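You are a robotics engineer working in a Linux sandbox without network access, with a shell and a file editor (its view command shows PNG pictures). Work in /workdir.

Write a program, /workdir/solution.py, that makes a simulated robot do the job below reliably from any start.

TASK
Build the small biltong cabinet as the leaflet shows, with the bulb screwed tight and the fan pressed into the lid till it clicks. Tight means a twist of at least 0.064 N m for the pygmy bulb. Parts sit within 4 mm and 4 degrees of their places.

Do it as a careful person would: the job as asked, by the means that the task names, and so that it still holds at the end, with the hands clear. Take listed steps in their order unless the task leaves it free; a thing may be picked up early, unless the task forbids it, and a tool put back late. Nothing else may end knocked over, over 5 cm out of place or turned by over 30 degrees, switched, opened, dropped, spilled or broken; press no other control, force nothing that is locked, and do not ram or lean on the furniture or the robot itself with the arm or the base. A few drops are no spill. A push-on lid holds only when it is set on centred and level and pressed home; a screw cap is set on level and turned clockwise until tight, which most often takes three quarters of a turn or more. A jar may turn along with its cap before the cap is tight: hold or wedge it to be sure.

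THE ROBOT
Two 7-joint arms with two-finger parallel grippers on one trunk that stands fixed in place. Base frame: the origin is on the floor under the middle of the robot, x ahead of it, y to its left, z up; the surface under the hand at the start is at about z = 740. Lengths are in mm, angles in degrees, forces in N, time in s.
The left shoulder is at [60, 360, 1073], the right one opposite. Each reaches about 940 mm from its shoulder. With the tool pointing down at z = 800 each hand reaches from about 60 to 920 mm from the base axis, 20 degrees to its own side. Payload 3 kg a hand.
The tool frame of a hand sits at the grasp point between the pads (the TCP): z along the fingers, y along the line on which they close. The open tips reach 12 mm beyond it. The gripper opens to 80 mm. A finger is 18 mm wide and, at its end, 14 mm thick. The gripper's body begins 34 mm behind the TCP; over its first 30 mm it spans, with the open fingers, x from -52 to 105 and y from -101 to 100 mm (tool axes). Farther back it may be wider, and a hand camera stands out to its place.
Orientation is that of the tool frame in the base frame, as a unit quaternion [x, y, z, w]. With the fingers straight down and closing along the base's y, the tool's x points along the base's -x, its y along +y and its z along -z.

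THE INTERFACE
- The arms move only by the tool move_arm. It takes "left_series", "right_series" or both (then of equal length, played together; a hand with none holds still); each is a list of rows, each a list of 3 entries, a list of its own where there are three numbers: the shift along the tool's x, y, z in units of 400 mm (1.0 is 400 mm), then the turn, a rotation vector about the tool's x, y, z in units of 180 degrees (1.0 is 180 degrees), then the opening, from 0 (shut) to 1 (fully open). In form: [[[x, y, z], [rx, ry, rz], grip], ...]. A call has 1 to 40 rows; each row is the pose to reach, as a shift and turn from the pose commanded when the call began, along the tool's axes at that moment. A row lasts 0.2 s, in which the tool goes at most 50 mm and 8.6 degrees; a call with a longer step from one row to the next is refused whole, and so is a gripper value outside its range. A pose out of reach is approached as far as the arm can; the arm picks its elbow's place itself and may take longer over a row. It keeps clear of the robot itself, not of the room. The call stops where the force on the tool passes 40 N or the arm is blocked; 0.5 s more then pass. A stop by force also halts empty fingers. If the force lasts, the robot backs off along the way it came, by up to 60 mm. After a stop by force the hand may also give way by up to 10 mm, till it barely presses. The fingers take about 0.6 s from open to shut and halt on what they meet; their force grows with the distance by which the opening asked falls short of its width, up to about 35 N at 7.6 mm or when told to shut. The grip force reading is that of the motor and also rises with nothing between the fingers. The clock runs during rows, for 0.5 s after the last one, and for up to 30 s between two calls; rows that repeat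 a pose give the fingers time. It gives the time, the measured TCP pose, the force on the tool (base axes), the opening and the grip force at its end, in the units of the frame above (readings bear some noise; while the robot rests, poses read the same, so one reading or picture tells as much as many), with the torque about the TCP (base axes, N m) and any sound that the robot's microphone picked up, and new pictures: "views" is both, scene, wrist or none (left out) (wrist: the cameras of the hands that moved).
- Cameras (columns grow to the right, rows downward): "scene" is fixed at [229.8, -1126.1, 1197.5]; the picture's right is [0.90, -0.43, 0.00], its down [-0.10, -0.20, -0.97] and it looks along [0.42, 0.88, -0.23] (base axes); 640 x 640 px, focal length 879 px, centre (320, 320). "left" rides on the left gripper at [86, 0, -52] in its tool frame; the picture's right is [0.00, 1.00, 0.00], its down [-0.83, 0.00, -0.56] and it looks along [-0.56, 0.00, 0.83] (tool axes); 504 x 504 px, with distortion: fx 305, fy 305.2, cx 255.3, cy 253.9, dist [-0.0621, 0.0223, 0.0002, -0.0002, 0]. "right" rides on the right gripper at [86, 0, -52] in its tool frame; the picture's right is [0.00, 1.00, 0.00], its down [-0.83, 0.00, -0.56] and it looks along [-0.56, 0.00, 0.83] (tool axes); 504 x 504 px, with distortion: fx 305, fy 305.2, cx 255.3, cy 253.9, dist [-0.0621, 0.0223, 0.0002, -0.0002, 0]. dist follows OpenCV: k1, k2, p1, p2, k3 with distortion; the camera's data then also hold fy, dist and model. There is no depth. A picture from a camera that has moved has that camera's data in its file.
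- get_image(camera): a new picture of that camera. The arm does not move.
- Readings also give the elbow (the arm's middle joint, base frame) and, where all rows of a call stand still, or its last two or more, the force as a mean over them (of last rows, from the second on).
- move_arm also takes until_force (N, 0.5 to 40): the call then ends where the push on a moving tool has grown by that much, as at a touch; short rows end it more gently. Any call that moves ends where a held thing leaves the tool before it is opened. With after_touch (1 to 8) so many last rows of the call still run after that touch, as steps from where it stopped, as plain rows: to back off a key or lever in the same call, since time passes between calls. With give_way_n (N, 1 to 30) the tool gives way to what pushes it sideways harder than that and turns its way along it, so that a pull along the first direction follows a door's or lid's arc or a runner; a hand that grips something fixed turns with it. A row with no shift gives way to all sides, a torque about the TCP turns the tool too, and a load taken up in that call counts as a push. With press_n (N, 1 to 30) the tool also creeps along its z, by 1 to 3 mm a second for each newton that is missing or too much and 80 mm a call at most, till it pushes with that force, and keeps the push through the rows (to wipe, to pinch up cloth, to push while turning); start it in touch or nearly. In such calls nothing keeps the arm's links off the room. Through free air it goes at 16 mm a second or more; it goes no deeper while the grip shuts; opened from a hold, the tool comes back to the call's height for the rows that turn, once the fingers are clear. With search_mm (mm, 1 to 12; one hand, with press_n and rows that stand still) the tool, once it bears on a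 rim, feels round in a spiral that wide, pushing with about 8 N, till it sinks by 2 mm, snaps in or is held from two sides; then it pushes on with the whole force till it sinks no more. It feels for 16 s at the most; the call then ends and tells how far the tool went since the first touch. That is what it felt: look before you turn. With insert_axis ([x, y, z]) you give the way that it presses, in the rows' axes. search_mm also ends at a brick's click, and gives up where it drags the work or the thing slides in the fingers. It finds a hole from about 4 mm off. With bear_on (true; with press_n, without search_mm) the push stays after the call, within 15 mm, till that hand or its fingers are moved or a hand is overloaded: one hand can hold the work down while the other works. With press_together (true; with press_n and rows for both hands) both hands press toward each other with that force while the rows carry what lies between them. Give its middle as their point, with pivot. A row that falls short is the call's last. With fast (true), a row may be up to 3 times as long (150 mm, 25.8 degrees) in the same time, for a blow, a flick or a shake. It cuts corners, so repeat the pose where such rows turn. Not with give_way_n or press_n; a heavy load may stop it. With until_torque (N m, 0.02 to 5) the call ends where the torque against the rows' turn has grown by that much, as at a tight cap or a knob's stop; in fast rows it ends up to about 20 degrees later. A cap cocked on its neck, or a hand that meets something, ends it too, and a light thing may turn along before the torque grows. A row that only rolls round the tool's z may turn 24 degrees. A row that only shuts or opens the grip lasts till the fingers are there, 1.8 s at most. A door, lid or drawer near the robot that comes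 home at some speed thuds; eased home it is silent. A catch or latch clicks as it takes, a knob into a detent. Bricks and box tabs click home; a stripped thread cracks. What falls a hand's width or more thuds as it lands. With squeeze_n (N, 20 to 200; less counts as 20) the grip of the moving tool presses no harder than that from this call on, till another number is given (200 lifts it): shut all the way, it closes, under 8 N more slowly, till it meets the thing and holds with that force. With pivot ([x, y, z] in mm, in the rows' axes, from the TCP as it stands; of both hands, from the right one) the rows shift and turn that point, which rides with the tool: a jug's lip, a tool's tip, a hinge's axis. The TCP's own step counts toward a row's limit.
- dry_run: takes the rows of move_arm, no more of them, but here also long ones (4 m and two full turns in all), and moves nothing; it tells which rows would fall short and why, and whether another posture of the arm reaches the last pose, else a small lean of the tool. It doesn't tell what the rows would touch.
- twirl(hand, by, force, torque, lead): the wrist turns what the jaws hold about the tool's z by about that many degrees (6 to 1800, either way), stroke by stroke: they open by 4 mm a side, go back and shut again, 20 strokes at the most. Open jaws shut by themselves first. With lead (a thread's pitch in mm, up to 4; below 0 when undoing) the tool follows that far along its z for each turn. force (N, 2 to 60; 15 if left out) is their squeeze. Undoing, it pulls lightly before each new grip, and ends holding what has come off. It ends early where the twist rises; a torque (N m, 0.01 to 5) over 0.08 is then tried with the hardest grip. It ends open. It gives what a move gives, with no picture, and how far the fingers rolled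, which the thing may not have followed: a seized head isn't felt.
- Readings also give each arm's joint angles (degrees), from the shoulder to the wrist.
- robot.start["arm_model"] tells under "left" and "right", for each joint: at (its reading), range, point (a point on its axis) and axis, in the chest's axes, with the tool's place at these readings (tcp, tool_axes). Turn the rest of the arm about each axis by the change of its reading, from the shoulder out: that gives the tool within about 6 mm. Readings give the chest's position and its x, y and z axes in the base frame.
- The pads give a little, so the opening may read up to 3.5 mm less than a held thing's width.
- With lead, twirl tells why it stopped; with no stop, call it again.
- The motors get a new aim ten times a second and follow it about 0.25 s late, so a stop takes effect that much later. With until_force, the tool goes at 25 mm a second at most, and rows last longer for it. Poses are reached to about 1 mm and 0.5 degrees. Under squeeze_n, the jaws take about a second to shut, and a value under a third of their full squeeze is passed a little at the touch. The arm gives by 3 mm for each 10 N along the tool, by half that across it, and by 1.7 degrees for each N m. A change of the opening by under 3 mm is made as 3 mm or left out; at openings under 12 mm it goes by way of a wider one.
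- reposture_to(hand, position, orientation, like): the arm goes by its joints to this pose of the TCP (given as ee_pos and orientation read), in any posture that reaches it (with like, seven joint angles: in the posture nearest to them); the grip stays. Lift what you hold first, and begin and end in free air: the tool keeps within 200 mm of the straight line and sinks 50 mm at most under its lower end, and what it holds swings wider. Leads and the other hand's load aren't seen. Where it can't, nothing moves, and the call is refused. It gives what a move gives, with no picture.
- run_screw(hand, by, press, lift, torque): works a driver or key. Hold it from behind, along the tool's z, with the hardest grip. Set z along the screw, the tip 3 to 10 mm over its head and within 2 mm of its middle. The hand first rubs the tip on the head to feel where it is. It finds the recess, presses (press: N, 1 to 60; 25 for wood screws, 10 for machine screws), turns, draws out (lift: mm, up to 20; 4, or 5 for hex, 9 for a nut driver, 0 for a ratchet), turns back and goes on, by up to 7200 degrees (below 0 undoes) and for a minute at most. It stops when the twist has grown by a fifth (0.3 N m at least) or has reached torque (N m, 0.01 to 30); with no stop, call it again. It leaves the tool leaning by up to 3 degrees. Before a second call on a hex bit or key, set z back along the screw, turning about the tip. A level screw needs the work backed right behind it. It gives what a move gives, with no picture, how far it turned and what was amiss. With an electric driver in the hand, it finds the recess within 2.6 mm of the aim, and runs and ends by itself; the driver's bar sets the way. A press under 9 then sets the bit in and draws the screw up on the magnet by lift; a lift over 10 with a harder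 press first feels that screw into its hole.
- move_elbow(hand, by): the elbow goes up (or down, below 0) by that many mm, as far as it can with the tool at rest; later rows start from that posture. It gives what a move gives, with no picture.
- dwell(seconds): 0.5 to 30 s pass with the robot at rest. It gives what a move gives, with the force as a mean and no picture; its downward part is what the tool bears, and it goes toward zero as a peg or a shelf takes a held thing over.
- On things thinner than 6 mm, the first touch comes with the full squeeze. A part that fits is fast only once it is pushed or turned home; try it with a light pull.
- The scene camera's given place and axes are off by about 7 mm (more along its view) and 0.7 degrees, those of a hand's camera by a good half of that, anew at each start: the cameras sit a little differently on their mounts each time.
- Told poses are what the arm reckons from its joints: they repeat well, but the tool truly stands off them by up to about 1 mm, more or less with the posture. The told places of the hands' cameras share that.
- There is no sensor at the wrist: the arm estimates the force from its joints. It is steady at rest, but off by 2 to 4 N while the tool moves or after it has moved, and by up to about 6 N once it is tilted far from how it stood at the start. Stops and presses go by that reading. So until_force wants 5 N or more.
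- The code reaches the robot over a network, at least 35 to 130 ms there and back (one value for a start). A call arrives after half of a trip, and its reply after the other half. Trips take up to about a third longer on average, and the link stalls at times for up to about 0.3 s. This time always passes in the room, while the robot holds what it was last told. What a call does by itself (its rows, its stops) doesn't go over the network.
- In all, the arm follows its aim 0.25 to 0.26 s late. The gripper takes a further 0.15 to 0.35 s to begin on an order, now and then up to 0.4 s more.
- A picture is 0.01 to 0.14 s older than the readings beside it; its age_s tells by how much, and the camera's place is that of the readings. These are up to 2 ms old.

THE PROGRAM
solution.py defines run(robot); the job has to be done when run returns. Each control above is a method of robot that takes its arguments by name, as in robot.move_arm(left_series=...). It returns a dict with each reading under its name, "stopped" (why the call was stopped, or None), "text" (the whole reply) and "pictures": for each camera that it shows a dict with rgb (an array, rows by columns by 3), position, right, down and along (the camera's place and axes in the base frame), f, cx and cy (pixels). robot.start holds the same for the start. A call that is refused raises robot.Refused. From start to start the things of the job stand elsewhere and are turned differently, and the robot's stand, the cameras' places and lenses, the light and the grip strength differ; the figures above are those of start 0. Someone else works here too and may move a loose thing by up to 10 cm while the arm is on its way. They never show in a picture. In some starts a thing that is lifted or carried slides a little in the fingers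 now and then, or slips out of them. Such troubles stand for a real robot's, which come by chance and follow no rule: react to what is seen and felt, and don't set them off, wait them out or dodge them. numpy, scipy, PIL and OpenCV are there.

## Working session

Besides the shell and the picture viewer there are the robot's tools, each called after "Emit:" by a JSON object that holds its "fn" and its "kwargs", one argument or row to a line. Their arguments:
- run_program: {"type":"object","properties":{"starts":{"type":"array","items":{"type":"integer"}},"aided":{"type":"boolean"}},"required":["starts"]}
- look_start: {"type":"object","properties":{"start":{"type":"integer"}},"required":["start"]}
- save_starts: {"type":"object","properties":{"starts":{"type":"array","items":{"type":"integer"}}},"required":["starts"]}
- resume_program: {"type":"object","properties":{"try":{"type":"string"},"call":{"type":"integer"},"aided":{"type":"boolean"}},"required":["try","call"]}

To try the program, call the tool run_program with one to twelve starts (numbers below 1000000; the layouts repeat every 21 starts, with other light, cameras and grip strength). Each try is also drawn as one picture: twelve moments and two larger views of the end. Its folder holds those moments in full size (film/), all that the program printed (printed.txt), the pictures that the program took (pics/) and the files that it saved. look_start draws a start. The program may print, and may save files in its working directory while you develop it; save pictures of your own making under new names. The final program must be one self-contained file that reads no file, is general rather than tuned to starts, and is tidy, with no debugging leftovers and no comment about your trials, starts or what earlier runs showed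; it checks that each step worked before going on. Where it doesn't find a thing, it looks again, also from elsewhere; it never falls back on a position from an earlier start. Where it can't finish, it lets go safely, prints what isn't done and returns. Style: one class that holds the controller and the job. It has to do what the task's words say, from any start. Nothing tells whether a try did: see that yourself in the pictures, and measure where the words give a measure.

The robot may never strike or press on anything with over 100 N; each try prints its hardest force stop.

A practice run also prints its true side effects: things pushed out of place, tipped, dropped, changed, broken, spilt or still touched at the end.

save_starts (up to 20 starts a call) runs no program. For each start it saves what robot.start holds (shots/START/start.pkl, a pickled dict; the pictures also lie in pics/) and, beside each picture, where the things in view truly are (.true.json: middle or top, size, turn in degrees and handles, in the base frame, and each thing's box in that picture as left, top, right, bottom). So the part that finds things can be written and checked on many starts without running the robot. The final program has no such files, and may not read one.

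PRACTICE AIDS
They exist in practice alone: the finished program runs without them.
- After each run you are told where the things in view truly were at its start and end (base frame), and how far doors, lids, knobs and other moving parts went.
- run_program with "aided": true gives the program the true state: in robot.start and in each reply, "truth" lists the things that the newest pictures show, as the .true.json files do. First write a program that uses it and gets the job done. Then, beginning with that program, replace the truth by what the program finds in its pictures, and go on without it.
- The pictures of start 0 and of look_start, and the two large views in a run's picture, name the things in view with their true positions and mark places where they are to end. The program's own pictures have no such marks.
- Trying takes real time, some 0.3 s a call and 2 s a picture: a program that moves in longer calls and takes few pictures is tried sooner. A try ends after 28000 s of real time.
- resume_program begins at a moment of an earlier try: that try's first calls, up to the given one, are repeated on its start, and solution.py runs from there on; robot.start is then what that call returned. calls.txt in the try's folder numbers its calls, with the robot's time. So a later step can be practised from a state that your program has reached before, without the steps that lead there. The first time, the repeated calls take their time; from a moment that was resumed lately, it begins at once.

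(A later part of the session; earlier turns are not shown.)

```bash
cd /workdir; for s in 31 33; do echo "#### $s"; awk '/install bulb/{f=1} f' runs/029_start$s/log.txt | head -32 | cut -c1-190; done
```

```text
#### 31
== [75] t=151 real=1126 install bulb
   grasp bulb right [671.3  18.6 786.   -0.   -0.   70. ] cost 4 over -76
   v25 see_loose bulb q0.78 at [670.5  13.5 744. ] d [-0.8 -5.1  0. ] [-0. -0.  0.] err [ 0.5 -1.5  0.5] tilt 0
   [83] t=168 jaws 0 -> 27.0 [670.3  14.1 785.5]
   v26 see_load bulb q 0.41 0.45 0.59 0.58 d [ 3.2 -0.8 -4.3] [-0.  -0.9  0. ] err [ 4.6  1.4 -5.8] tilt 4
   v26 see_cabinet base q0.84 at [596.7 162.2 739.5] d [-1.3  3.1 -0.2] [-0.  -0.  -0.1] err [ 0.7 -0.8 -0. ] tilt 0 dyaw 0.1
   lined up in 3 [-0.16, 0.02, 20.54] [-0.11, 0.19, -0.12]
   sink to 6.0 F7: 6.9 False [-0.   0.6] [3.0, 0.5, -0.3]
   sink to -1.5 F8: 6.8 True [-0.1  0.7] [2.4, 1.8, -0.4]
   [95] t=208 HEARD crash
   [95] t=208 STOP the grip shut on nothing [596.0, 157.4, 832.9] 0.0 
   twirl 100.0 [596.0, 157.4, 832.9] the grip shut on nothing
   [96] t=211 STOP the jaws are shut, and hold nothing [596.0, 157.3, 832.9] 0.0 
   twirl 0.0 [596.0, 157.3, 832.9] aws are shut, and hold nothing
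   [97] t=213 STOP the jaws are shut, and hold nothing [596.0, 157.4, 832.9] 0.0 
   twirl 0.0 [596.0, 157.4, 832.9] aws are shut, and hold nothing
   [98] t=215 STOP the jaws are shut, and hold nothing [596.0, 157.4, 832.9] 0.0 
   twirl 0.0 [596.0, 157.4, 832.9] aws are shut, and hold nothing
   [99] t=217 STOP the jaws are shut, and hold nothing [596.0, 157.3, 832.9] 0.0 
   twirl 0.0 [596.0, 157.3, 832.9] aws are shut, and hold nothing
   [100] t=219 STOP the jaws are shut, and hold nothing [596.0, 157.4, 832.9] 0.0 
   twirl 0.0 [596.0, 157.4, 832.9] aws are shut, and hold nothing
   [101] t=221 jaws 48 -> 48.3 [596.  157.4 832.9]
   v27 examine bulb q0.13 at [596.5 162.4 783. ] d [-0.3  0.1 -1.2] [-0.  0. -0.] err [ 2736.5 -9068.6 60792.5] tilt 50
   v28 see_cabinet base q0.12 at [599.  167.5 742.7] d [2.3 5.3 3. ] [ 0. -0.  1.] err [-82.   -7.5   3.2] tilt 0 dyaw -0.9
   v28 examine bulb q0.19 at [593.5 161.6 782.9] d [-2.5 -2.1 -1.3] [ 0.1 -0.2  0. ] err [ 2733.4 -9069.4 60792.4] tilt 50
   v29 see_cabinet base q0.12 at [600.6 170.6 739.9] d [3.9 8.4 0.2] [-0.  -0.   1.7] err [-80.4  -4.4   0.4] tilt 0 dyaw -0.2
   v29 examine bulb q0.15 at [596.5 162.  781.8] d [-0.1 -0.3 -2.4] [ 0. -0.  0.] err [ 2736.5 -9069.  60791.3] tilt 50
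Setback: the bulb is not where it was put.
   v32 search_fallen bulb 13s 0.57([681,173,778]|6) 0.53([684,173,777]|9) 0.50([688,165,779]|40) 0.46([686,174,789]|50) truth {(-2140.0, 9231.0, -59982.0, 50)}
   v35 confirm ([681,173,778]|6) q 0.58 0.59 0.42 0.42 True ([681,175,778]|4) err [ 2820.8 -9056.3 60760.5] tilt 50
   grasp bulb left [681.8 174.8 792.9  -0.4   4.1 -14.2] cost 163 over -133
#### 33
== [73] t=142 real=1125 install bulb
   grasp bulb right [671.4  11.8 786.   -0.   -0.   60. ] cost 3 over -79
   v25 see_loose bulb q0.84 at [669.8  14.2 744. ] d [-1.7  2.4  0. ] [-0. -0.  0.] err [-0.2 -0.8  0.5] tilt 0
   [80] t=157 jaws 0 -> 26.1 [669.8  14.1 786.6]
   [83] t=163 DRIFT bulb [ 1.8 -1.7  3.9] tilt 10 at [601.0, 156.0, 820.0] tcp [600.6 158.1 838.4] w 26.9
   v26 see_load bulb q 0.22 0.49 0.46 0.46 d [ 1.4 -1.  -8.3] [-0.  -5.7 -0. ] err [ 2.   2.6 -3.7] tilt 9
   v26 see_cabinet base q0.32 at [590.5 163.  739.2] d [-8.2  3.2 -0.4] [-0. -0.  0.] err [  0.5 -10.   -0.3] tilt 0 dyaw 0.1
   v27 see_cabinet base q0.28 at [590.9 166.  739.1] d [-7.9  6.2 -0.5] [0.  0.  0.1] err [ 0.9 -7.  -0.4] tilt 0 dyaw 0.1
   v28 see_load bulb q 0.49 0.52 0.51 0.54 d [ 0.1 -0.2 -0.1] [0.  0.3 0. ] err [ 2.1  2.5 -5. ] tilt 14
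   v28 see_cabinet base q0.84 at [590.8 173.  739.4] d [-0.1 -0.4 -0.3] [-0. -0. -0.] err [ 0.8  0.  -0.1] tilt 0 dyaw 0.1
   lined up in 2 [-0.19, -0.44, 20.01] [-0.07, 0.19, -0.32]
   sink to 6.0 F7: 8.8 True [-0.2 -0. ] [-1.0, 0.7, 0.7]
   sink to -1.5 F8: 8.7 True [-0.1  0.1] [-0.7, 1.8, 0.0]
   [98] t=205 STOP the grip shut on nothing [590.6, 169.7, 840.4] 0.0 
   twirl 100.0 [590.6, 169.7, 840.4] the grip shut on nothing
   [99] t=208 STOP the jaws are shut, and hold nothing [590.6, 169.7, 840.4] 0.0 
   twirl 0.0 [590.6, 169.7, 840.4] aws are shut, and hold nothing
   [100] t=210 STOP the jaws are shut, and hold nothing [590.6, 169.7, 840.4] 0.0 
   twirl 0.0 [590.6, 169.7, 840.4] aws are shut, and hold nothing
   [101] t=212 STOP the jaws are shut, and hold nothing [590.6, 169.7, 840.4] 0.0 
   twirl 0.0 [590.6, 169.7, 840.4] aws are shut, and hold nothing
   [102] t=214 STOP the jaws are shut, and hold nothing [590.6, 169.7, 840.4] 0.0 
   twirl 0.0 [590.6, 169.7, 840.4] aws are shut, and hold nothing
   [103] t=216 STOP the jaws are shut, and hold nothing [590.6, 169.7, 840.4] 0.0 
   twirl 0.0 [590.6, 169.7, 840.4] aws are shut, and hold nothing
   [104] t=217 jaws 48 -> 47.9 [590.6 169.7 840.4]
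   v29 examine bulb q0.24 at [591.9 171.2 773.7] d [  1.7  -1.3 -10.4] [0.1 0.1 0. ] err [-108.1 -171.9   48.2] tilt 90
   v30 see_cabinet base q0.83 at [590.5 173.5 739.4] d [-0.2  0.5 -0.3] [-0. -0. -0.] err [ 0.5  0.5 -0.1] tilt 0 dyaw 0.1
   v30 examine bulb q0.25 at [591.3 171.7 772.1] d [  1.4  -1.4 -12.1] [0.1 0.1 0. ] err [-108.7 -171.4   46.6] tilt 90
   v31 see_cabinet base q0.78 at [591.  172.9 739.8] d [ 0.5 -0.5  0.1] [-0.  0.  0.] err [ 1.  -0.1  0.3] tilt 0 dyaw 0.2
   v31 examine bulb q0.27 at [588.5 174.2 775. ] d [-2.8  0.2 -9.2] [ 0.  -0.1 -0. ] err [-111.6 -168.8   49.5] tilt 90
Setback: the bulb is not where it was put.
```

```bash
cd /workdir; cat dev/replay.py; cat dev/show.py | head -40
```

```text
from t1 import *
def base():
    st=pickle.load(open('/workdir/shots/0/start.pkl','rb')); return CabinetBuilder(fake(st))
def load(B,run,i,state=True):
    d=pickle.load(open(f'/workdir/runs/{run}/v{i:03d}.pkl','rb')); v=NS(**d); v.tint=None
    v.rgb=cv2.imread(f'/workdir/runs/{run}/v{i:03d}.png')[:,:,::-1].astype(np.float32)
    logs=np.log(cv2.GaussianBlur(v.rgb,(0,0),1.0)+4); v.chroma=logs[...,:2]-logs[...,1:]-v.grey
    B.mount_error=d['mount_error']; B.width=d['width']; B.tool[v.hand]=v.tool; v.gripper=B.own_boxes(v.hand)
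    if state:
        B.loose=[(B.parts[n],P) for n,P in d['loose']]; B.built=[(B.parts[n],P) for n,P in d['built']]; B.cabinet=d['cabinet']
        B.racks=[(B.parts[n].rack,P) for n,P in d.get('racks',[])]; B.lost=dict(d.get('lost',{}))
        B.load=d['load'] and NS(**dict(d['load'],part=B.parts[d['load']['part']]))
    return v
def fits(run):
    f=open(f'/workdir/runs/{run}/fits.pkl','rb'); out=[]
    while True:
        try: out.append(pickle.load(f))
        except EOFError: return out
def draw(B,v,items,size=504,crop=False,txt=''):
    im=v.rgb.astype(np.uint8).copy(); U=[]
    for part,pose in items:
        P,a,_=B.outline(v,B.shape_at(part,pose),B.screens(v,part,pose)); U.append(B.project(v,P))
    A=np.concatenate(U) if U else np.zeros((0,2)); c=np.array([252,252.]); r=252
    if crop and len(A): c=(A.min(0)+A.max(0))/2; r=min(252,np.ptp(A,axis=0).max()/2+20)
    k=size/(2*r); im=cv2.warpAffine(im,np.array([[k,0,size/2-k*c[0]],[0,k,size/2-k*c[1]]]),(size,size),flags=cv2.INTER_CUBIC)
    for n,u in enumerate(U):
        for p in (u-c)*k+size/2: cv2.circle(im,(int(p[0]*16),int(p[1]*16)),12,[(0,255,0),(255,0,255),(0,255,255)][n%3],-1,cv2.LINE_AA,4)
    cv2.putText(im,txt,(4,14),0,0.45,(255,255,0),1); return im
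def grid(ims,cols,out='/tmp/m.png'):
    ims=list(ims)
    while len(ims)%cols: ims.append(np.zeros_like(ims[0]))
    cv2.imwrite(out,np.vstack([np.hstack(ims[i:i+cols]) for i in range(0,len(ims),cols)])[:,:,::-1])
def drawq(B,v,part,pose,size=600,txt=''):
    P,a,_=B.outline(v,B.shape_at(part,pose),B.screens(v,part,pose)); U=B.project(v,P)
    L=B.layers(v,part,1); k=np.rint(np.arctan2(a[:,1],a[:,0])*16/2/np.pi).astype(int)%16
    q=L[k,np.rint(U[:,1]).astype(int),np.rint(U[:,0]).astype(int)]
    c=(U.min(0)+U.max(0))/2 if len(U) else np.array([252,252.]); r=min(252,np.ptp(U,axis=0).max()/2+20) if len(U) else 252; z=size/(2*r)
    im=cv2.warpAffine(v.rgb.astype(np.uint8),np.array([[z,0,size/2-z*c[0]],[0,z,size/2-z*c[1]]]),(size,size),flags=cv2.INTER_CUBIC)
    for p,s in zip((U-c)*z+size/2,q): cv2.circle(im,(int(p[0]*16),int(p[1]*16)),24,(int(255*(1-s)),int(255*s),0 if s>0.3 else 255),-1,cv2.LINE_AA,4)
    cv2.putText(im,txt+' %.2f'%q.mean(),(4,14),0,0.45,(255,255,0),1); return im
from replay import *
# usage: show.py cols size run:view[:k] ...   draws the k-th (default last) logged fit of that view
B=base(); ims=[]
for a in sys.argv[3:]:
    run,i,*k=a.split(':'); v=load(B,run,int(i)); F=[f for f in fits(run) if f[0]==int(i)]; f=F[int(k[0]) if k else -1]
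    ims.append(drawq(B,v,B.parts[f[2]],f[6],int(sys.argv[2]),f'{a} {f[1]}'))
grid(ims,int(sys.argv[1]))
```

```bash
cd /workdir; grep -h "see_load bulb" runs/02[4-9]_start*/log.txt | cut -c1-150 | sed 's/  */ /g'; grep -h "jaws 0 -> 2[567]\.[0-9] \[6[67]" runs/02[69]_start*/log.txt | awk '{printf "%s ", $6}'
```

```text
 v26 see_load bulb q 0.57 0.57 0.57 d [-0.5 -0.1 0.4] [0. 0.5 0. ] err [ 0.1 -1.3 -0.3] tilt 0
 v26 see_load bulb q 0.58 0.58 0.58 d [-0. -0. -0.9] [ 0. -0.2 0. ] err [-0.2 0.2 -0.6] tilt 1
 v26 see_load bulb q 0.52 0.52 0.52 d [-0.3 -0.1 -1.1] [-0. -0.3 -0. ] err [-0.3 -1. -0.4] tilt 0
 v26 see_load bulb q 0.59 0.59 0.59 d [ 0. -0. -0.6] [ 0. -0.2 0. ] err [-0.9 0.3 0. ] tilt 0
 v26 see_load bulb q 0.52 0.52 0.52 d [0. 0.1 0.2] [-0. -0.1 -0. ] err [ 0.5 -0.7 -0.5] tilt 1
 v26 see_load bulb q 0.45 0.44 0.43 d [-0.8 -0.1 -0. ] [0. 0.2 0. ] err [-0.3 -0.7 0.7] tilt 1
 v26 see_load bulb q 0.64 0.63 0.63 d [-0.4 -0.1 0. ] [-0. 0.5 0. ] err [-1.1 -0.9 0.1] tilt 0
 v26 see_load bulb q 0.55 0.56 0.56 d [-0.4 -0. 0.1] [-0. -0.2 -0. ] err [-0.8 -1. 0.4] tilt 1
 v26 see_load bulb q 0.6 0.6 0.59 d [-0.2 -0. -0.1] [-0. 0.1 0. ] err [0. 0.3 0.2] tilt 0
 v26 see_load bulb q 0.52 0.52 0.51 d [ 0. -0.2 0.3] [-0. -0.4 -0. ] err [-0.4 -0.6 -0.3] tilt 0
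 v26 see_load bulb q 0.6 0.59 0.6 d [-0.3 -0.2 0.3] [-0. 0.2 0. ] err [-0.7 -1.1 -0.2] tilt 0
 v29 see_load bulb q 0.53 0.53 0.53 d [-0.5 -0.1 -0.3] [0. 0.5 0. ] err [-1.2 -1.3 -0. ] tilt 1
 v29 see_load bulb q 0.54 0.53 0.52 d [0. 0. 0.7] [-0. -0.4 -0. ] err [-0.3 -0.7 -0.1] tilt 1
 v28 see_load bulb q 0.47 0.49 0.49 d [ 0.2 -0. 0.6] [ 0. 0.2 -0. ] err [-0.1 0.7 0.5] tilt 1
 v33 see_load bulb q 0.42 0.41 0.41 d [-0. 0.1 1.4] [ 0. 0.3 -0. ] err [-0.5 0.8 0.3] tilt 0
 v37 see_load bulb q 0.45 0.45 0.45 d [ 0. -0. -0.5] [ 0. -0. -0.] err [-0.5 0.5 0.2] tilt 0
 v39 see_load bulb q 0.43 0.44 0.44 d [-0.3 0.1 1.5] [-0. 0.4 0. ] err [-0.3 0.6 0. ] tilt 0
 v43 see_load bulb q 0.46 0.46 0.46 d [-0. -0. -0.5] [ 0. -0.1 -0. ] err [-0.9 0.6 0.5] tilt 1
 v45 see_load bulb q 0.44 0.44 0.44 d [-0.3 0.1 0.4] [-0. 0.4 0. ] err [-0.7 0.3 0.5] tilt 0
 v49 see_load bulb q 0.45 0.45 0.46 d [-0.2 0. -0.4] [ 0. 0. -0.] err [-0.3 0.8 0.6] tilt 1
 v51 see_load bulb q 0.45 0.45 0.45 d [0.1 0.1 1.5] [-0. 0.3 -0. ] err [-1.1 0.2 0.6] tilt 0
 v55 see_load bulb q 0.45 0.45 0.45 d [-0.1 0. -0.4] [-0. 0.1 0. ] err [-1.3 0.3 0.6] tilt 1
 v26 see_load bulb q 0.56 0.54 0.55 d [-0.2 -0.1 -0.7] [-0. 0.2 0. ] err [-1.3 -1.4 -0.6] tilt 0
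 v26 see_load bulb q 0.55 0.52 0.53 d [-0.7 -0.1 0.3] [ 0. 1. -0.] err [-0.9 -0.9 0.5] tilt 2
 v26 see_load bulb q 0.54 0.54 0.54 d [-0.1 -0.2 -0.6] [-0. -0.2 0. ] err [-0.6 -2. -0.2] tilt 1
 v26 see_load bulb q 0.56 0.55 0.56 d [-0.1 -0.1 -0.1] [0. 0.2 0. ] err [-0.8 -0.2 -0.5] tilt 0
 v26 see_load bulb q 0.43 0.43 0.44 d [-0.2 0. -0.2] [-0. -0.3 -0. ] err [ 0. -0.2 0.3] tilt 0
 v29 see_load bulb q 0.58 0.58 0.58 d [-0.4 -0.1 -0.3] [ 0. 0.3 -0. ] err [-0.4 -1. -0.4] tilt 1
 v26 see_load bulb q 0.53 0.52 0.52 0.52 d [-0.1 0.1 1.6] [-0. -0.6 -0. ] err [-0.9 0.2 1.3] tilt 1
 v34 see_load bulb q 0.57 0.56 0.55 0.56 d [-0.8 -0.4 -0. ] [-0. 2.3 0. ] err [-0.7 -0.1 -0.3] tilt 3
 v26 see_load bulb q 0.58 0.59 0.61 0.59 d [-0.2 -0.3 0.1] [-0. 0.9 0. ] err [-1.1 -1.3 -0.2] tilt 4
 v29 see_load bulb q 0.6 0.6 0.61 0.61 d [-0.5 0.1 0.2] [-0. 0.7 0. ] err [-0. 0.3 -0.1] tilt 1
 v26 see_load bulb q 0.5 0.49 0.49 0.49 d [-0.1 0.3 0.1] [-0. 0.9 0. ] err [-1.1 -0. -0.5] tilt 3
 v26 see_load bulb q 0.42 0.52 0.42 0.55 d [ 0.6 -0.4 -0.2] [-0. 3.4 0. ] err [-0.4 -0.4 0. ] tilt 4
 v26 see_load bulb q 0.41 0.45 0.59 0.58 d [ 3.2 -0.8 -4.3] [-0. -0.9 0. ] err [ 4.6 1.4 -5.8] tilt 4
 v37 see_load bulb q 0.26 0.33 0.34 0.35 d [0. 0. 0.] [ 0. 0. -0.] err [ 2736.9 -9069.4 60903.4] tilt 50
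 v38 see_load bulb q 0.26 0.23 0.31 0.46 d [ -1.3 0.2 -12.3] [-0. 13.8 0. ] err [ 2814.9 -9055. 60789.4] tilt 50
 v40 see_load bulb q 0.23 0.25 0.42 0.39 d [ -1.7 -0.2 -11.8] [ 0. -2.4 -0. ] err [ 2735.7 -9068.9 60891.6] tilt 50
 v44 see_load bulb q 0.37 0.35 0.33 0.59 d [-0.7 0.1 -0. ] [ 0. -11.9 0. ] err [ 2825.9 -9058.1 60799.6] tilt 50
 v46 see_load bulb q 0.25 0.3 0.4 0.4 d [ -1.4 -0.1 -10.8] [-0. -4.6 -0. ] err [ 2736.3 -9068.8 60893. ] tilt 50
 v50 see_load bulb q 0.32 0.55 0.55 0.55 d [-1.6 0. 2.5] [ 0. -9.4 0. ] err [ 2824.2 -9056.7 60802.6] tilt 50
 v52 see_load bulb q 0.26 0.31 0.35 0.38 d [0. 0. 0.] [ 0. 0. -0.] err [ 2736.6 -9067.9 60904.1] tilt 50
 v53 see_load bulb q 0.29 0.26 0.57 0.56 d [-1.8 0.4 -8.1] [ 0. -14.7 0. ] err [ 2823.3 -9056.5 60793.1] tilt 50
 v26 see_load bulb q 0.22 0.49 0.46 0.46 d [ 1.4 -1. -8.3] [-0. -5.7 -0. ] err [ 2. 2.6 -3.7] tilt 9
 v28 see_load bulb q 0.49 0.52 0.51 0.54 d [ 0.1 -0.2 -0.1] [0. 0.3 0. ] err [ 2.1 2.5 -5. ] tilt 14
 v29 see_load bulb q 0.57 0.57 0.57 0.57 d [0.2 0.1 0.3] [-0. 0.5 -0. ] err [-1.6 -0.4 -0. ] tilt 1
 v26 see_load bulb q 0.51 0.52 0.51 0.51 d [0.1 0. 0.1] [-0. 0.1 0. ] err [ 0. -0.5 -0. ] tilt 0
 v26 see_load bulb q 0.71 0.68 0.68 0.68 d [-0.2 -0.3 -0. ] [-0. 1.3 0. ] err [-0.1 0.2 0.3] tilt 2
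26.1 26.6 26.5 26.2 26.6 26.9 26.9 26.3 26.2 26.2 26.3 26.2 26.2 26.9 26.1 26.0 26.2 26.4 26.2 27.0 26.1 26.4 26.3 26.4 
```

```bash
cd /workdir; for d in runs/026_start* runs/029_start*; do echo $(basename $d) $(awk '/install bulb/{f=1} f' $d/log.txt | grep -E "grasp bulb|see_loose bulb|jaws 0 |see_load bulb" | head -4 | sed -E 's/.*grasp bulb (right|left)/\1/; s/cost.*//; s/.*see_loose.*err/loose err/; s/.*jaws 0/jaws/; s/.*see_load.*tilt/tilt/' | tr '\n' ' '); done; cd dev; python3 show.py 3 420 029_start31:26:0 029_start31:26:2 029_start33:26:1 029_start33:28:1 029_start30:26:0 029_start21:26:0
```

```text
026_start11 right [670.7 16.2 786. -0. -0. 70. ] loose err [0.1 0.3 0.5] tilt 0 jaws -> 26.1 [669.7 15.3 785.9] tilt 0
026_start13 right [668.7 16.4 786. -0. -0. 70. ] loose err [ 0.4 -1.4 0.5] tilt 0 jaws -> 26.6 [670.3 13.3 785.9] tilt 0
026_start14 right [669.9 17.8 786. -0. -0. 70. ] loose err [-0.5 -0.4 0.5] tilt 0 jaws -> 26.5 [669.5 14.3 785.8] tilt 0
026_start15 right [666.3 17. 786. -0. 0. 70. ] loose err [-0.2 -0.4 0.5] tilt 0 jaws -> 26.2 [670.6 14.4 786.4] tilt 1
026_start16 right [669.3 14.4 786. -0. -0. 60. ] loose err [-0. -0.3 0.5] tilt 0 jaws -> 26.6 [669.6 14.4 785.7] tilt 1
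026_start17 right [670.2 17.7 786. -0. 0. 30. ] loose err [-0.1 0.6 0.5] tilt 0 jaws -> 26.9 [669.4 15.2 785.7] tilt 1
026_start18 right [670.3 17.2 786. -0. -0. 70. ] loose err [-0.2 -1.2 0.5] tilt 0 jaws -> 26.3 [669.6 13.9 786.3] tilt 0
026_start19 right [666.6 19.2 786. -0. -0. 50. ] loose err [ 0.1 -0.4 0.5] tilt 0 jaws -> 26.2 [671.1 14.1 786. ] tilt 2
026_start2 right [667. 15.3 786. -0. 0. 70. ] loose err [ 0.1 -1.2 0.5] tilt 0 jaws -> 26.2 [669.8 13.6 786.2] tilt 1
026_start3 right [668.5 14.8 786. -0. -0. 60. ] loose err [-0.2 0.2 0.5] tilt 0 jaws -> 26.3 [669.9 15.2 785.9] tilt 0
026_start5 right [670.8 14.7 786. -0. -0. 60. ] loose err [ 0.2 -0.7 0.5] tilt 0 jaws -> 26.2 [670.1 14.6 786.3] tilt 0
026_start6 right [668.8 17.1 786. -0. -0. 70. ] loose err [-0.1 -0.3 0.5] tilt 0 jaws -> 26.2 [670.4 14.5 786.2] tilt 1
029_start21 right [672. 18.2 786. -0. -0. 70. ] loose err [-0.1 -0. 0.5] tilt 0 jaws -> 26.9 [669.2 14.4 785.8] tilt 1
029_start22 right [669.2 14.8 786. -0. -0. 60. ] loose err [-0.3 -0.3 0.5] tilt 0 jaws -> 26.1 [670.4 15. 786.2] tilt 3
029_start25 right [670. 14.9 786. -0. -0. 60. ] loose err [-0.5 -1.4 0.5] tilt 0 jaws -> 26.0 [668.9 13.6 786. ] tilt 4
029_start27
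029_start28 right [671.9 15.3 786. -0. 0. 80. ] loose err [ 0.3 -0.4 0.5] tilt 0 jaws -> 26.2 [669.5 14.9 785.6] tilt 1
029_start29 right [670.2 17.1 786. -0. 0. 70. ] loose err [-0.1 -0.4 0.5] tilt 0 jaws -> 26.4 [669.5 14.4 785.9] tilt 3
029_start30 right [670.3 12.8 786. -0. -0. 60. ] loose err [ 0. -1.1 0.5] tilt 0 jaws -> 26.2 [669.6 14.2 786.3] tilt 4
029_start31 right [671.3 18.6 786. -0. -0. 70. ] loose err [ 0.5 -1.5 0.5] tilt 0 jaws -> 27.0 [670.3 14.1 785.5] tilt 4
029_start33 right [671.4 11.8 786. -0. -0. 60. ] loose err [-0.2 -0.8 0.5] tilt 0 jaws -> 26.1 [669.8 14.1 786.6] tilt 9
029_start36 right [669.9 14.6 786. -0. 0. 70. ] loose err [-0.7 -1.2 0.5] tilt 0 jaws -> 26.4 [669.5 13.1 785.8] tilt 1
029_start38 right [667.5 15.4 786. -0. 0. 70. ] loose err [-0.2 -0.3 0.5] tilt 0 jaws -> 26.3 [669.3 14.5 785.7] tilt 0
029_start40 right [669.6 17.8 786. -0. -0. -50. ] loose err [-0.2 0.1 0.5] tilt 0 jaws -> 26.4 [669.7 15.5 786.4] tilt 2
```

View /tmp/m.png

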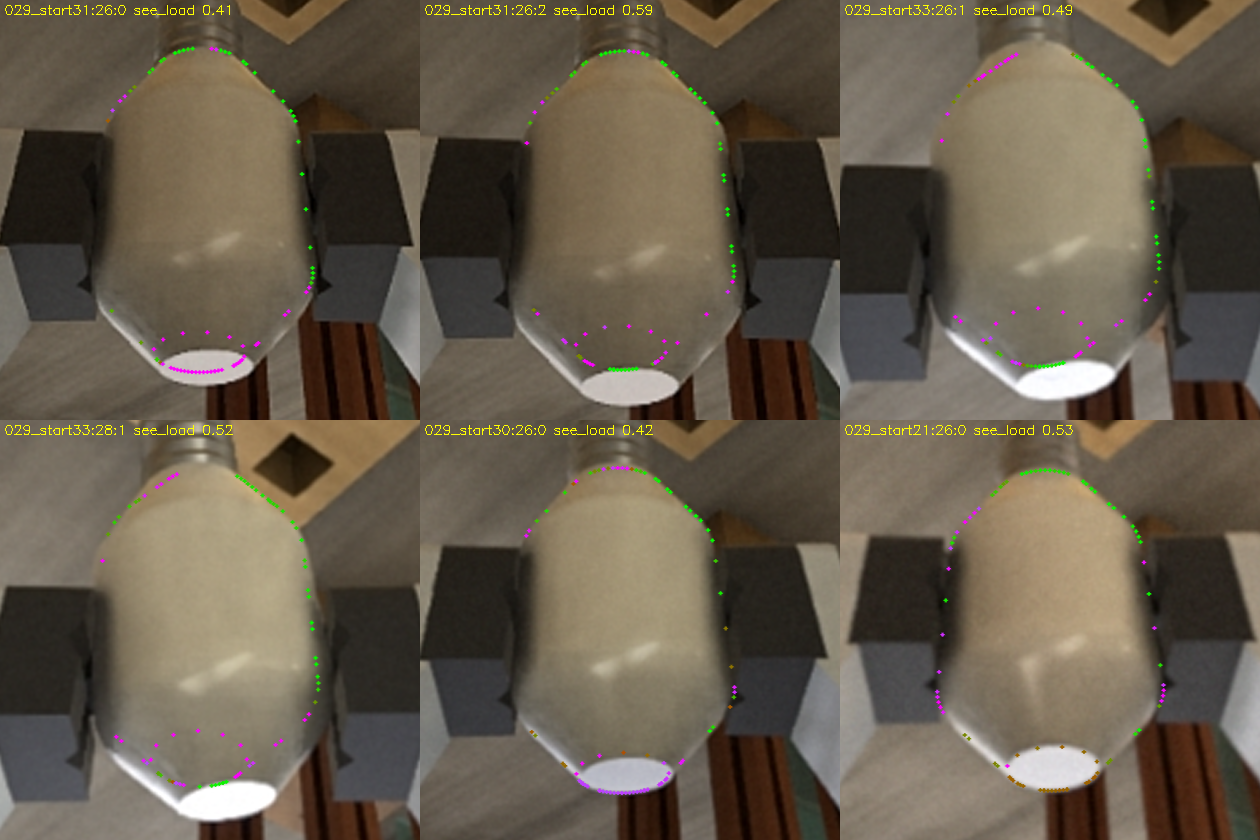

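```bash
cd /workdir; awk '/install shield/{f=1} f' runs/029_start25/log.txt | head -26 | cut -c1-170| sed 's/  */ /g'; echo; awk '/install clear/{f=1} f' runs/029_start30/log.txt | head -24 | cut -c1-170| sed 's/  */ /g'; echo;  awk '/install clear/{f++} f>1' runs/029_start38/log.txt | head -24 | cut -c1-170| sed 's/  */ /g'
```

```text
== [103] t=277 real=1269 install shield
 grasp shield left [ 881.1 14.9 803. -14.4 -39.5 -200. ] cost 40 over -3
 v28 see_loose shield q0.78 at [884.7 13.8 740. ] d [ 3.6 -1.1 0. ] [ 0. -0. -0.] err [-0.3 -1.2 0.5] tilt 0
 v29 close_in shield q0.93 at [885.1 13.5 741.6] d [ 0.4 -0.3 1.6] [-0. 0. -0.] err [ 0.1 -1.5 2.1] tilt 0
 [115] t=307 jaws 0 -> 56.2 [884.7 13. 803.7]
 v30 see_load shield q 0.93 0.93 0.93 0.93 d [-0.3 0.1 0.7] [ 0. -0.1 0. ] err [-0.1 -1.2 1.4] tilt 0
 v30 see_cabinet base q0.91 at [597.2 163.3 739.9] d [0.4 0.2 0.7] [ 0. 0. -0.5] err [ 0.2 -0.7 0.4] tilt 0 dyaw -0.2
 lined up in 2 [-0.52, 0.43, 13.78] [-0.41, 0.28, -0.08]
 sink to -0.5 F7: 9.0 False [ 0.1 -0.1] [-0.3, -0.6, -1.5]
 v31 see_load shield q 0.94 0.94 0.94 0.94 d [-0. 0. 0.] [0. 0. 0.] err [ 0.5 -0.4 1.8] tilt 0
 v31 see_cabinet base q0.91 at [597.1 163.3 739.9] d [-0. -0. 0.6] [ 0. 0. -0.] err [ 0.1 -0.7 0.4] tilt 0 dyaw -0.2
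 lined up in 2 [-0.15, -0.5, 13.2] [-0.01, -0.09, -0.02]
 sink to -0.5 F7: 10.9 False [ 0.1 -0.3] [0.9, -0.1, -1.4]
 v32 see_load shield q 0.94 0.94 0.94 0.94 d [-0. -0. 0.] [0. 0. 0.] err [ 0.5 -0.9 1.7] tilt 0
 v32 see_cabinet base q0.91 at [597.2 163.2 739.9] d [ 0.1 -0. 0.6] [0. 0. 0.] err [ 0.2 -0.8 0.4] tilt 0 dyaw -0.2
 lined up in 2 [-0.05, 0.18, 13.6] [-0.15, -0.05, 0.05]
 sink to -0.5 F7: 4.7 False [1.2 0.4] [-1.6, -2.6, -1.9]
 v33 see_load shield q 0.94 0.94 0.94 0.94 d [-0. -0. 0.] [ 0. -0.1 0. ] err [ 0.6 -0.3 1. ] tilt 1
 v33 see_cabinet base q0.89 at [597.1 163.4 739.8] d [-0.1 0.2 0.6] [ 0. 0. -0.] err [ 0.1 -0.6 0.3] tilt 0 dyaw -0.2
 lined up in 2 [0.24, 0.19, 14.15] [-0.07, 0.13, -0.06]
 sink to -0.5 F7: 11.8 False [-0.3 -0.4] [0.4, -0.8, -1.5]
 v34 see_load shield q 0.92 0.92 0.92 0.92 d [-0. -0. -0.] [ 0. -0.1 0. ] err [-0.3 -0.9 1.9] tilt 0
 v34 see_cabinet base q0.91 at [597.1 163.5 739.9] d [-0. 0.1 0.7] [ 0. 0. -0.] err [ 0.1 -0.5 0.4] tilt 0 dyaw -0.3
 lined up in 3 [-0.2, 0.48, 14.13] [-0.09, 0.18, 0.08]
 sink to -0.5 F7: 5.9 False [0.5 0.3] [-0.9, -2.1, -2.5]
 v35 see_load shield q 0.94 0.94 0.94 0.94 d [ 0. -0. -0.] [0. 0. 0.] err [ 0.1 -1. 1.2] tilt 0

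== [302] t=649 real=1638 install clear panel
 grasp clear panel left [811. 509.3 893.5 -0. 0. 90.5] cost 25 over -34
 v55 see_loose clear panel q0.45 at [810.1 555. 748. ] d [-0.5 0.7 0. ] [-0. -0. -0.5] err [ 0.1 -0. -0. ] tilt 0 dyaw 0.1
 [308] t=662 jaws 0 -> 4.0 [810.8 509.5 894. ]
 v56 see_load clear panel q 0.55 0.52 0.52 0.52 d [ 0.2 0.1 -0.5] [-0.1 -0.4 0. ] err [-0.3 -0.5 0.3] tilt 0 dyaw -0.2
 v56 see_cabinet frame q0.51 at [595.5 163.8 740.6] d [-2. 1.1 0.7] [-0. 0. -0.5] 
 v56 between_supports post top q0.59 at [537.1 248.5 749.9] d [ 0.6 -1.1 -0. ] [0. 0. 0.] err [0.1 0.5 0.4] tilt 0 dyaw -0.7
 v56 between_supports post top q0.46 at [534.3 78.6 749.9] d [-0.1 -1. 0. ] [ 0. -0. -0.] err [-1.7 0.6 -0.6] tilt 1 dyaw -0.7
 lined up in 2 [0.31, 0.01, 177.73] [-0.05, -0.26, 0.3]
 sink to 164.0 F7: 163.8 False [0.2 0.2] [1.5, -1.0, -1.9]
 v57 see_load clear panel q 0.45 0.43 0.66 0.43 d [ 0.9 -0.1 7.8] [-0.2 -9.9 -0. ] err [ -0.6 -11.1 17.1] tilt 0 dyaw 0.3
 v58 see_load clear panel q 0.59 0.57 0.62 0.6 d [ 0.1 0. -0.2] [-0.1 0.1 -0. ] err [ -0.3 -14.5 14.3] tilt 11 dyaw -0.5
 v58 see_cabinet frame q0.57 at [596.9 163.1 740.2] d [ 1.4 -0.7 0.2] [-0. -0. 0.6] 
 v58 between_supports post top q0.57 at [537. 248.2 749.9] d [ 0. 0.1 -0. ] [ 0. 0. -0.] err [-0. 0.2 0.4] tilt 0 dyaw -0.1
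 v58 between_supports post top q0.00 at [536.8 78.2 749.9] d [0. 0. 0.] [ 0. 0. -0.] err [ 0.8 0.2 -0.6] tilt 1 dyaw -0.1
 lined up in 5 [-0.55, 0.14, 178.14] [0.24, 0.11, -0.01]
 sink to 164.0 F7: 173.7 True [-0.3 -0.1] [-1.8, 0.9, 0.3]
 v59 see_load clear panel q 0.57 0.59 0.59 0.59 d [-0.1 0. 0.1] [-0.1 0.1 -0. ] err [ -0.6 -14.4 10.8] tilt 10 dyaw -0.2
 v59 see_cabinet frame q0.57 at [597.2 163.3 740. ] d [0.3 0.2 0. ] [-0. -0. 0.] 
 v59 between_supports post top q0.56 at [537.2 248.5 749.9] d [-0. 0.1 -0. ] [ 0. 0. -0.] err [0.2 0.5 0.4] tilt 0 dyaw -0.1
 v59 between_supports post top q0.00 at [537.1 78.3 749.9] d [ 0. -0. 0.] [ 0. -0. 0.] err [ 1.1 0.3 -0.6] tilt 1 dyaw -0.1
 lined up in 4 [-0.49, 0.04, 178.23] [-0.02, -0.03, 0.36]
 sink to 164.0 F7: 170.1 True [1.4 0.9] [-0.8, -1.4, 0.0]
 v60 see_load clear panel q 0.58 0.57 0.56 0.56 d [ 1.5 -0. 2. ] [-0. 0.4 -0. ] err [ -0.8 -15.1 12. ] tilt 10 dyaw -0.2

== [433] t=848 real=1835 install clear panel
 grasp clear panel left [869.2 508.6 893.5 -0. -7. 90. ] cost 38 over -1
 v72 see_loose clear panel q0.49 at [869.6 555. 748. ] d [0.4 1.3 0. ] [ 0. -0. 0.1] err [-0.4 -0. -0. ] tilt 0 dyaw 0.1
 [440] t=864 jaws 0 -> 5.0 [866.7 510.2 892.8]
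 v73 see_load clear panel q 0.59 0.59 0.57 0.59 d [-0.1 -0.1 -0.6] [-0.1 -0.3 0. ] err [ 0.2 -0.2 -0.1] tilt 0 dyaw -0.2
 v73 see_cabinet frame q0.46 at [600.2 159.9 739.1] d [-0.1 -0.5 -0.6] [ 0. 0. -0.1] 
 v73 between_supports post top q0.46 at [661.2 76.5 749.8] d [ 0. 0.8 -0. ] [-0. -0. -0.] err [0.2 0.5 0.3] tilt 0 dyaw 0.7
 v73 between_supports post top q0.58 at [659.3 245.7 749.8] d [ 0.2 0.1 -0. ] [-0. 0. -0.] err [-0.7 -0.3 0.3] tilt 0 dyaw 0.7
 lined up in 7 [0.29, 0.56, 177.89] [0.18, -0.04, 0.18]
 sink to 164.0 F7: 164.1 False [0.1 0.3] [-0.1, -2.0, 1.5]
 v74 see_load clear panel q 0.47 0.46 0.61 0.6 d [2.2 0. 6.9] [-0. -9.8 -0. ] err [ -0.1 -13. 15.2] tilt 0 dyaw -0.1
 v75 see_load clear panel q 0.47 0.59 0.59 0.56 d [-1.5 -0. -1.3] [0. 2.5 0. ] err [ -0.2 -11.2 10.9] tilt 10 dyaw -0.5
 v75 see_cabinet frame q0.48 at [600.4 160.4 739.4] d [ 0.2 0.5 -0.3] [ 0. -0. -0.1] 
 v75 between_supports post top q0.00 at [661.4 76. 749.8] d [0. 0. 0.] [ 0. -0. 0.] err [-0.6 0. -0.7] tilt 0 dyaw 0.6
 v75 between_supports post top q0.56 at [659.5 246. 749.8] d [ 0. -0. 0.] [-0. 0. -0.] err [-0.5 0. 0.3] tilt 0 dyaw 0.6
 lined up in 3 [-0.26, -0.06, 178.15] [-0.04, 0.03, -0.04]
 sink to 164.0 F7: 172.2 True [-0.6 -0. ] [0.3, -4.4, 2.7]
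 v76 see_load clear panel q 0.6 0.6 0.64 0.62 d [ 0.6 -0. 1.4] [-0. 0.3 -0. ] err [ -0.1 -10.8 9.9] tilt 7 dyaw -0.4
 v76 see_cabinet frame q0.47 at [600.3 160.3 739.3] d [-0.1 -0. -0.5] [ 0. -0. 0.] 
 v76 between_supports post top q0.00 at [661.3 76. 749.8] d [-0. 0. 0.] [-0. -0. -0.] err [0.3 0. 0.3] tilt 0 dyaw 0.7
 v76 between_supports post top q0.57 at [659.4 246.1 749.8] d [ 0.1 0.1 -0. ] [-0. 0. -0.] err [-0.6 0.1 0.3] tilt 0 dyaw 0.7
 lined up in 2 [-0.26, 0.33, 177.32] [-0.07, -0.03, -0.06]
 sink to 164.0 F7: 170.9 True [0.2 0.4] [1.6, -2.6, 2.5]
 v77 see_load clear panel q 0.58 0.66 0.65 0.63 d [0.8 0.2 0.1] [ 0.2 0.3 -0. ] err [ -0. -11.7 8.8] tilt 7 dyaw 0.0
```

```bash
cd /workdir/dev; python3 show.py 3 420 029_start30:57:0 029_start30:57:2 029_start30:58:0 029_start38:74:0 029_start38:74:2 029_start30:56:0
```

```text
(no output)
```

View /tmp/m.png

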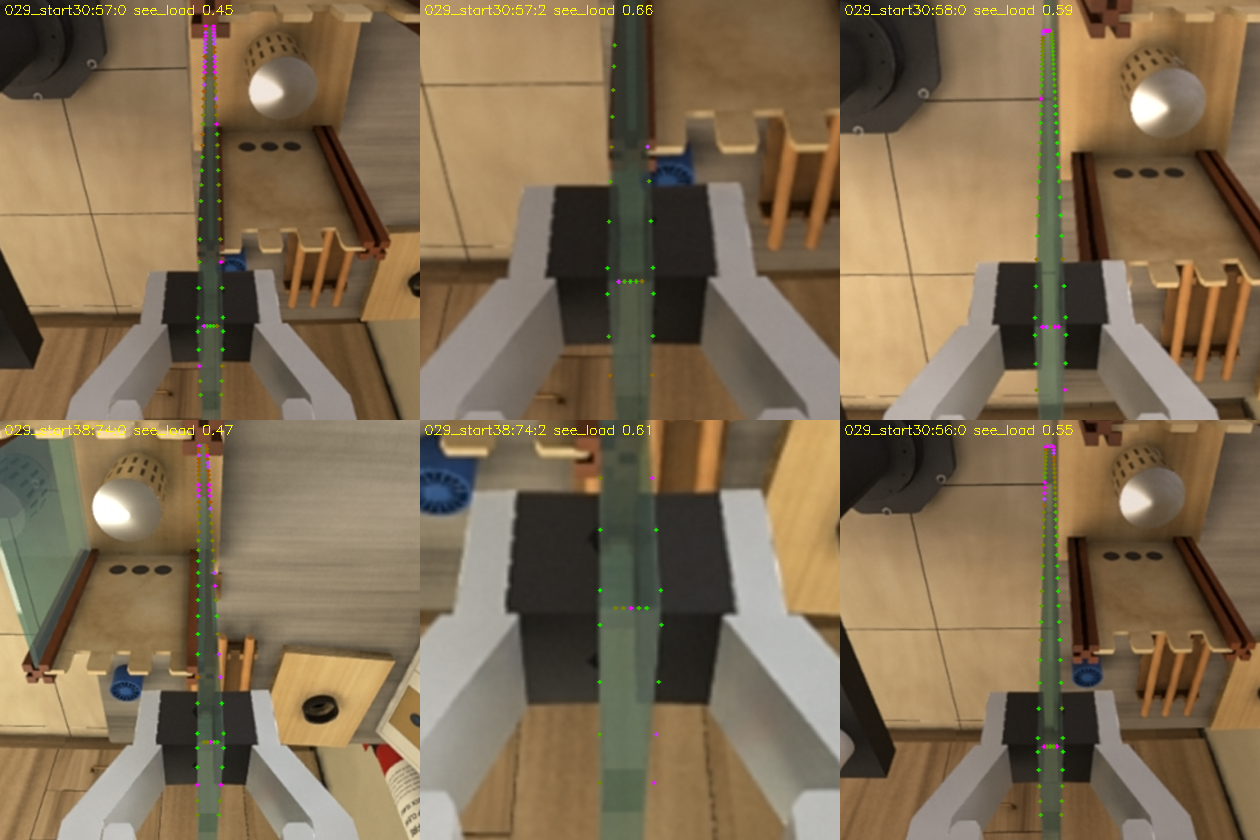

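```bash
cd /workdir; for d in runs/02[0-9]_start*; do grep -H "DRIFT" $d/log.txt 2>/dev/null | grep -v "9231" | head -2 | sed 's/runs\///; s/\/log.txt://; s/  */ /g' | cut -c1-150; done; echo; grep -H "see_load.*panel" runs/02[0-69]_start*/log.txt | grep -v "029_start3[08]" | grep -E "tilt ([2-9]|[1-9][0-9])" | sed 's/runs\///; s/\/log.txt://; s/  */ /g' | cut -c1-170 | head -20; grep -h "see_load.*panel" runs/02[4-69]_start*/log.txt | wc -l
```

```text
024_start10 [39] t=96 DRIFT base [ 0.2 -0.5 3.4] tilt 0 at [596.0, 161.0, 805.0] tcp [598.1 159.9 837.3] w 26.6
025_start10 [31] t=81 DRIFT base [-0.3 0.5 4. ] tilt 0 at [598.0, 159.0, 783.0] tcp [596.9 160.4 816.4] w 26.6
025_start11 [296] t=602 DRIFT post [4. 0.6 0.2] tilt 1 at [796.0, 414.0, 868.0] tcp [788.7 412. 942.3] w 19.9
025_start2 [230] t=494 DRIFT post [ 3.2 0.9 -0.7] tilt 1 at [656.0, 72.0, 873.0] tcp [648.7 71.2 946.3] w 19.9
025_start5 [34] t=89 DRIFT base [-0.2 -0.6 3.2] tilt 0 at [598.0, 160.0, 768.0] tcp [598.9 160.2 799.4] w 27.6
025_start5 [108] t=310 DRIFT shield [-59. 50.1 123.8] tilt 0 at [813.0, 36.0, 778.0] tcp [764.8 64.4 936.8] w 38.1
025_start6 [28] t=78 DRIFT base [-0.1 0.5 4.8] tilt 1 at [599.0, 161.0, 802.0] tcp [598.2 160.5 836.9] w 26.4
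025_start6 [130] t=339 DRIFT fan [-49.9 8.6 31.7] tilt 10 at [668.0, -88.0, 785.0] tcp [ 622.8 -116.5 823.6] w 0.0
026_start15 [320] t=713 DRIFT clear panel [3. 0.3 0.9] tilt 1 at [663.0, 160.0, 869.0] tcp [662.7 203. 933.4] w 4.1
026_start16 [236] t=524 DRIFT post [ 1.6 0.4 -2.9] tilt 1 at [539.0, 245.0, 870.0] tcp [541.3 245.3 971.8] w 19.2
026_start16 [250] t=546 DRIFT post [ 3.3 0.2 -0.6] tilt 2 at [539.0, 244.0, 872.0] tcp [542.2 244.3 973.3] w 19.2
026_start19 [117] t=309 DRIFT shield [ 88.5 26.5 216.8] tilt 119 at [953.0, -10.0, 780.0] tcp [780.6 78.8 937.2] w 38.4
026_start2 [172] t=400 DRIFT post [-0.1 -1. 58.3] tilt 0 at [738.0, 417.0, 844.0] tcp [738.3 417.2 976.9] w 0.0
026_start3 [409] t=872 DRIFT rod [-17.5 -0.3 156.3] tilt 9 at [732.0, -132.0, 764.0] tcp [ 731.1 -168.4 922.1] w 0.0
026_start3 [448] t=937 DRIFT lid [-47.1 -0.3 215.1] tilt 0 at [850.0, -159.0, 756.0] tcp [ 852.8 -156.3 991.2] w 0.0
026_start5 [307] t=680 DRIFT clear panel [ 43.4 -196.4 183.9] tilt 1 at [537.0, 159.0, 859.0] tcp [ 708.4 248. 1107.5] w 0.0
026_start6 [31] t=78 DRIFT base [-64.5 20. 39.6] tilt 0 at [741.0, 174.0, 768.0] tcp [673.1 168.5 837.2] w 0.0
026_start6 [266] t=566 DRIFT end panel [172.2 -23.1 224.3] tilt 89 at [553.0, 177.0, 826.0] tcp [ 640.4 307.8 1111.5] w 0.0
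029_start30 [412] t=825 DRIFT clear panel [-5.8 0.3 -4.1] tilt 6 at [809.0, 538.0, 857.0] tcp [809.3 499.2 923.8] w 4.0
029_start30 [415] t=831 DRIFT clear panel [-4.8 0.2 -5.7] tilt 0 at [810.0, 544.0, 832.0] tcp [810.5 498.8 893.8] w 4.0
029_start33 [83] t=163 DRIFT bulb [ 1.8 -1.7 3.9] tilt 10 at [601.0, 156.0, 820.0] tcp [600.6 158.1 838.4] w 26.9
029_start38 [693] t=1275 DRIFT clear panel [-6. 0.1 -5.1] tilt 1 at [842.0, 516.0, 832.0] tcp [841.5 472.2 893. ] w 3.9
029_start38 [806] t=1449 DRIFT clear panel [-5.5 -0.4 -4.3] tilt 0 at [845.0, 512.0, 832.0] tcp [844.6 466.9 893.2] w 3.9

248
```

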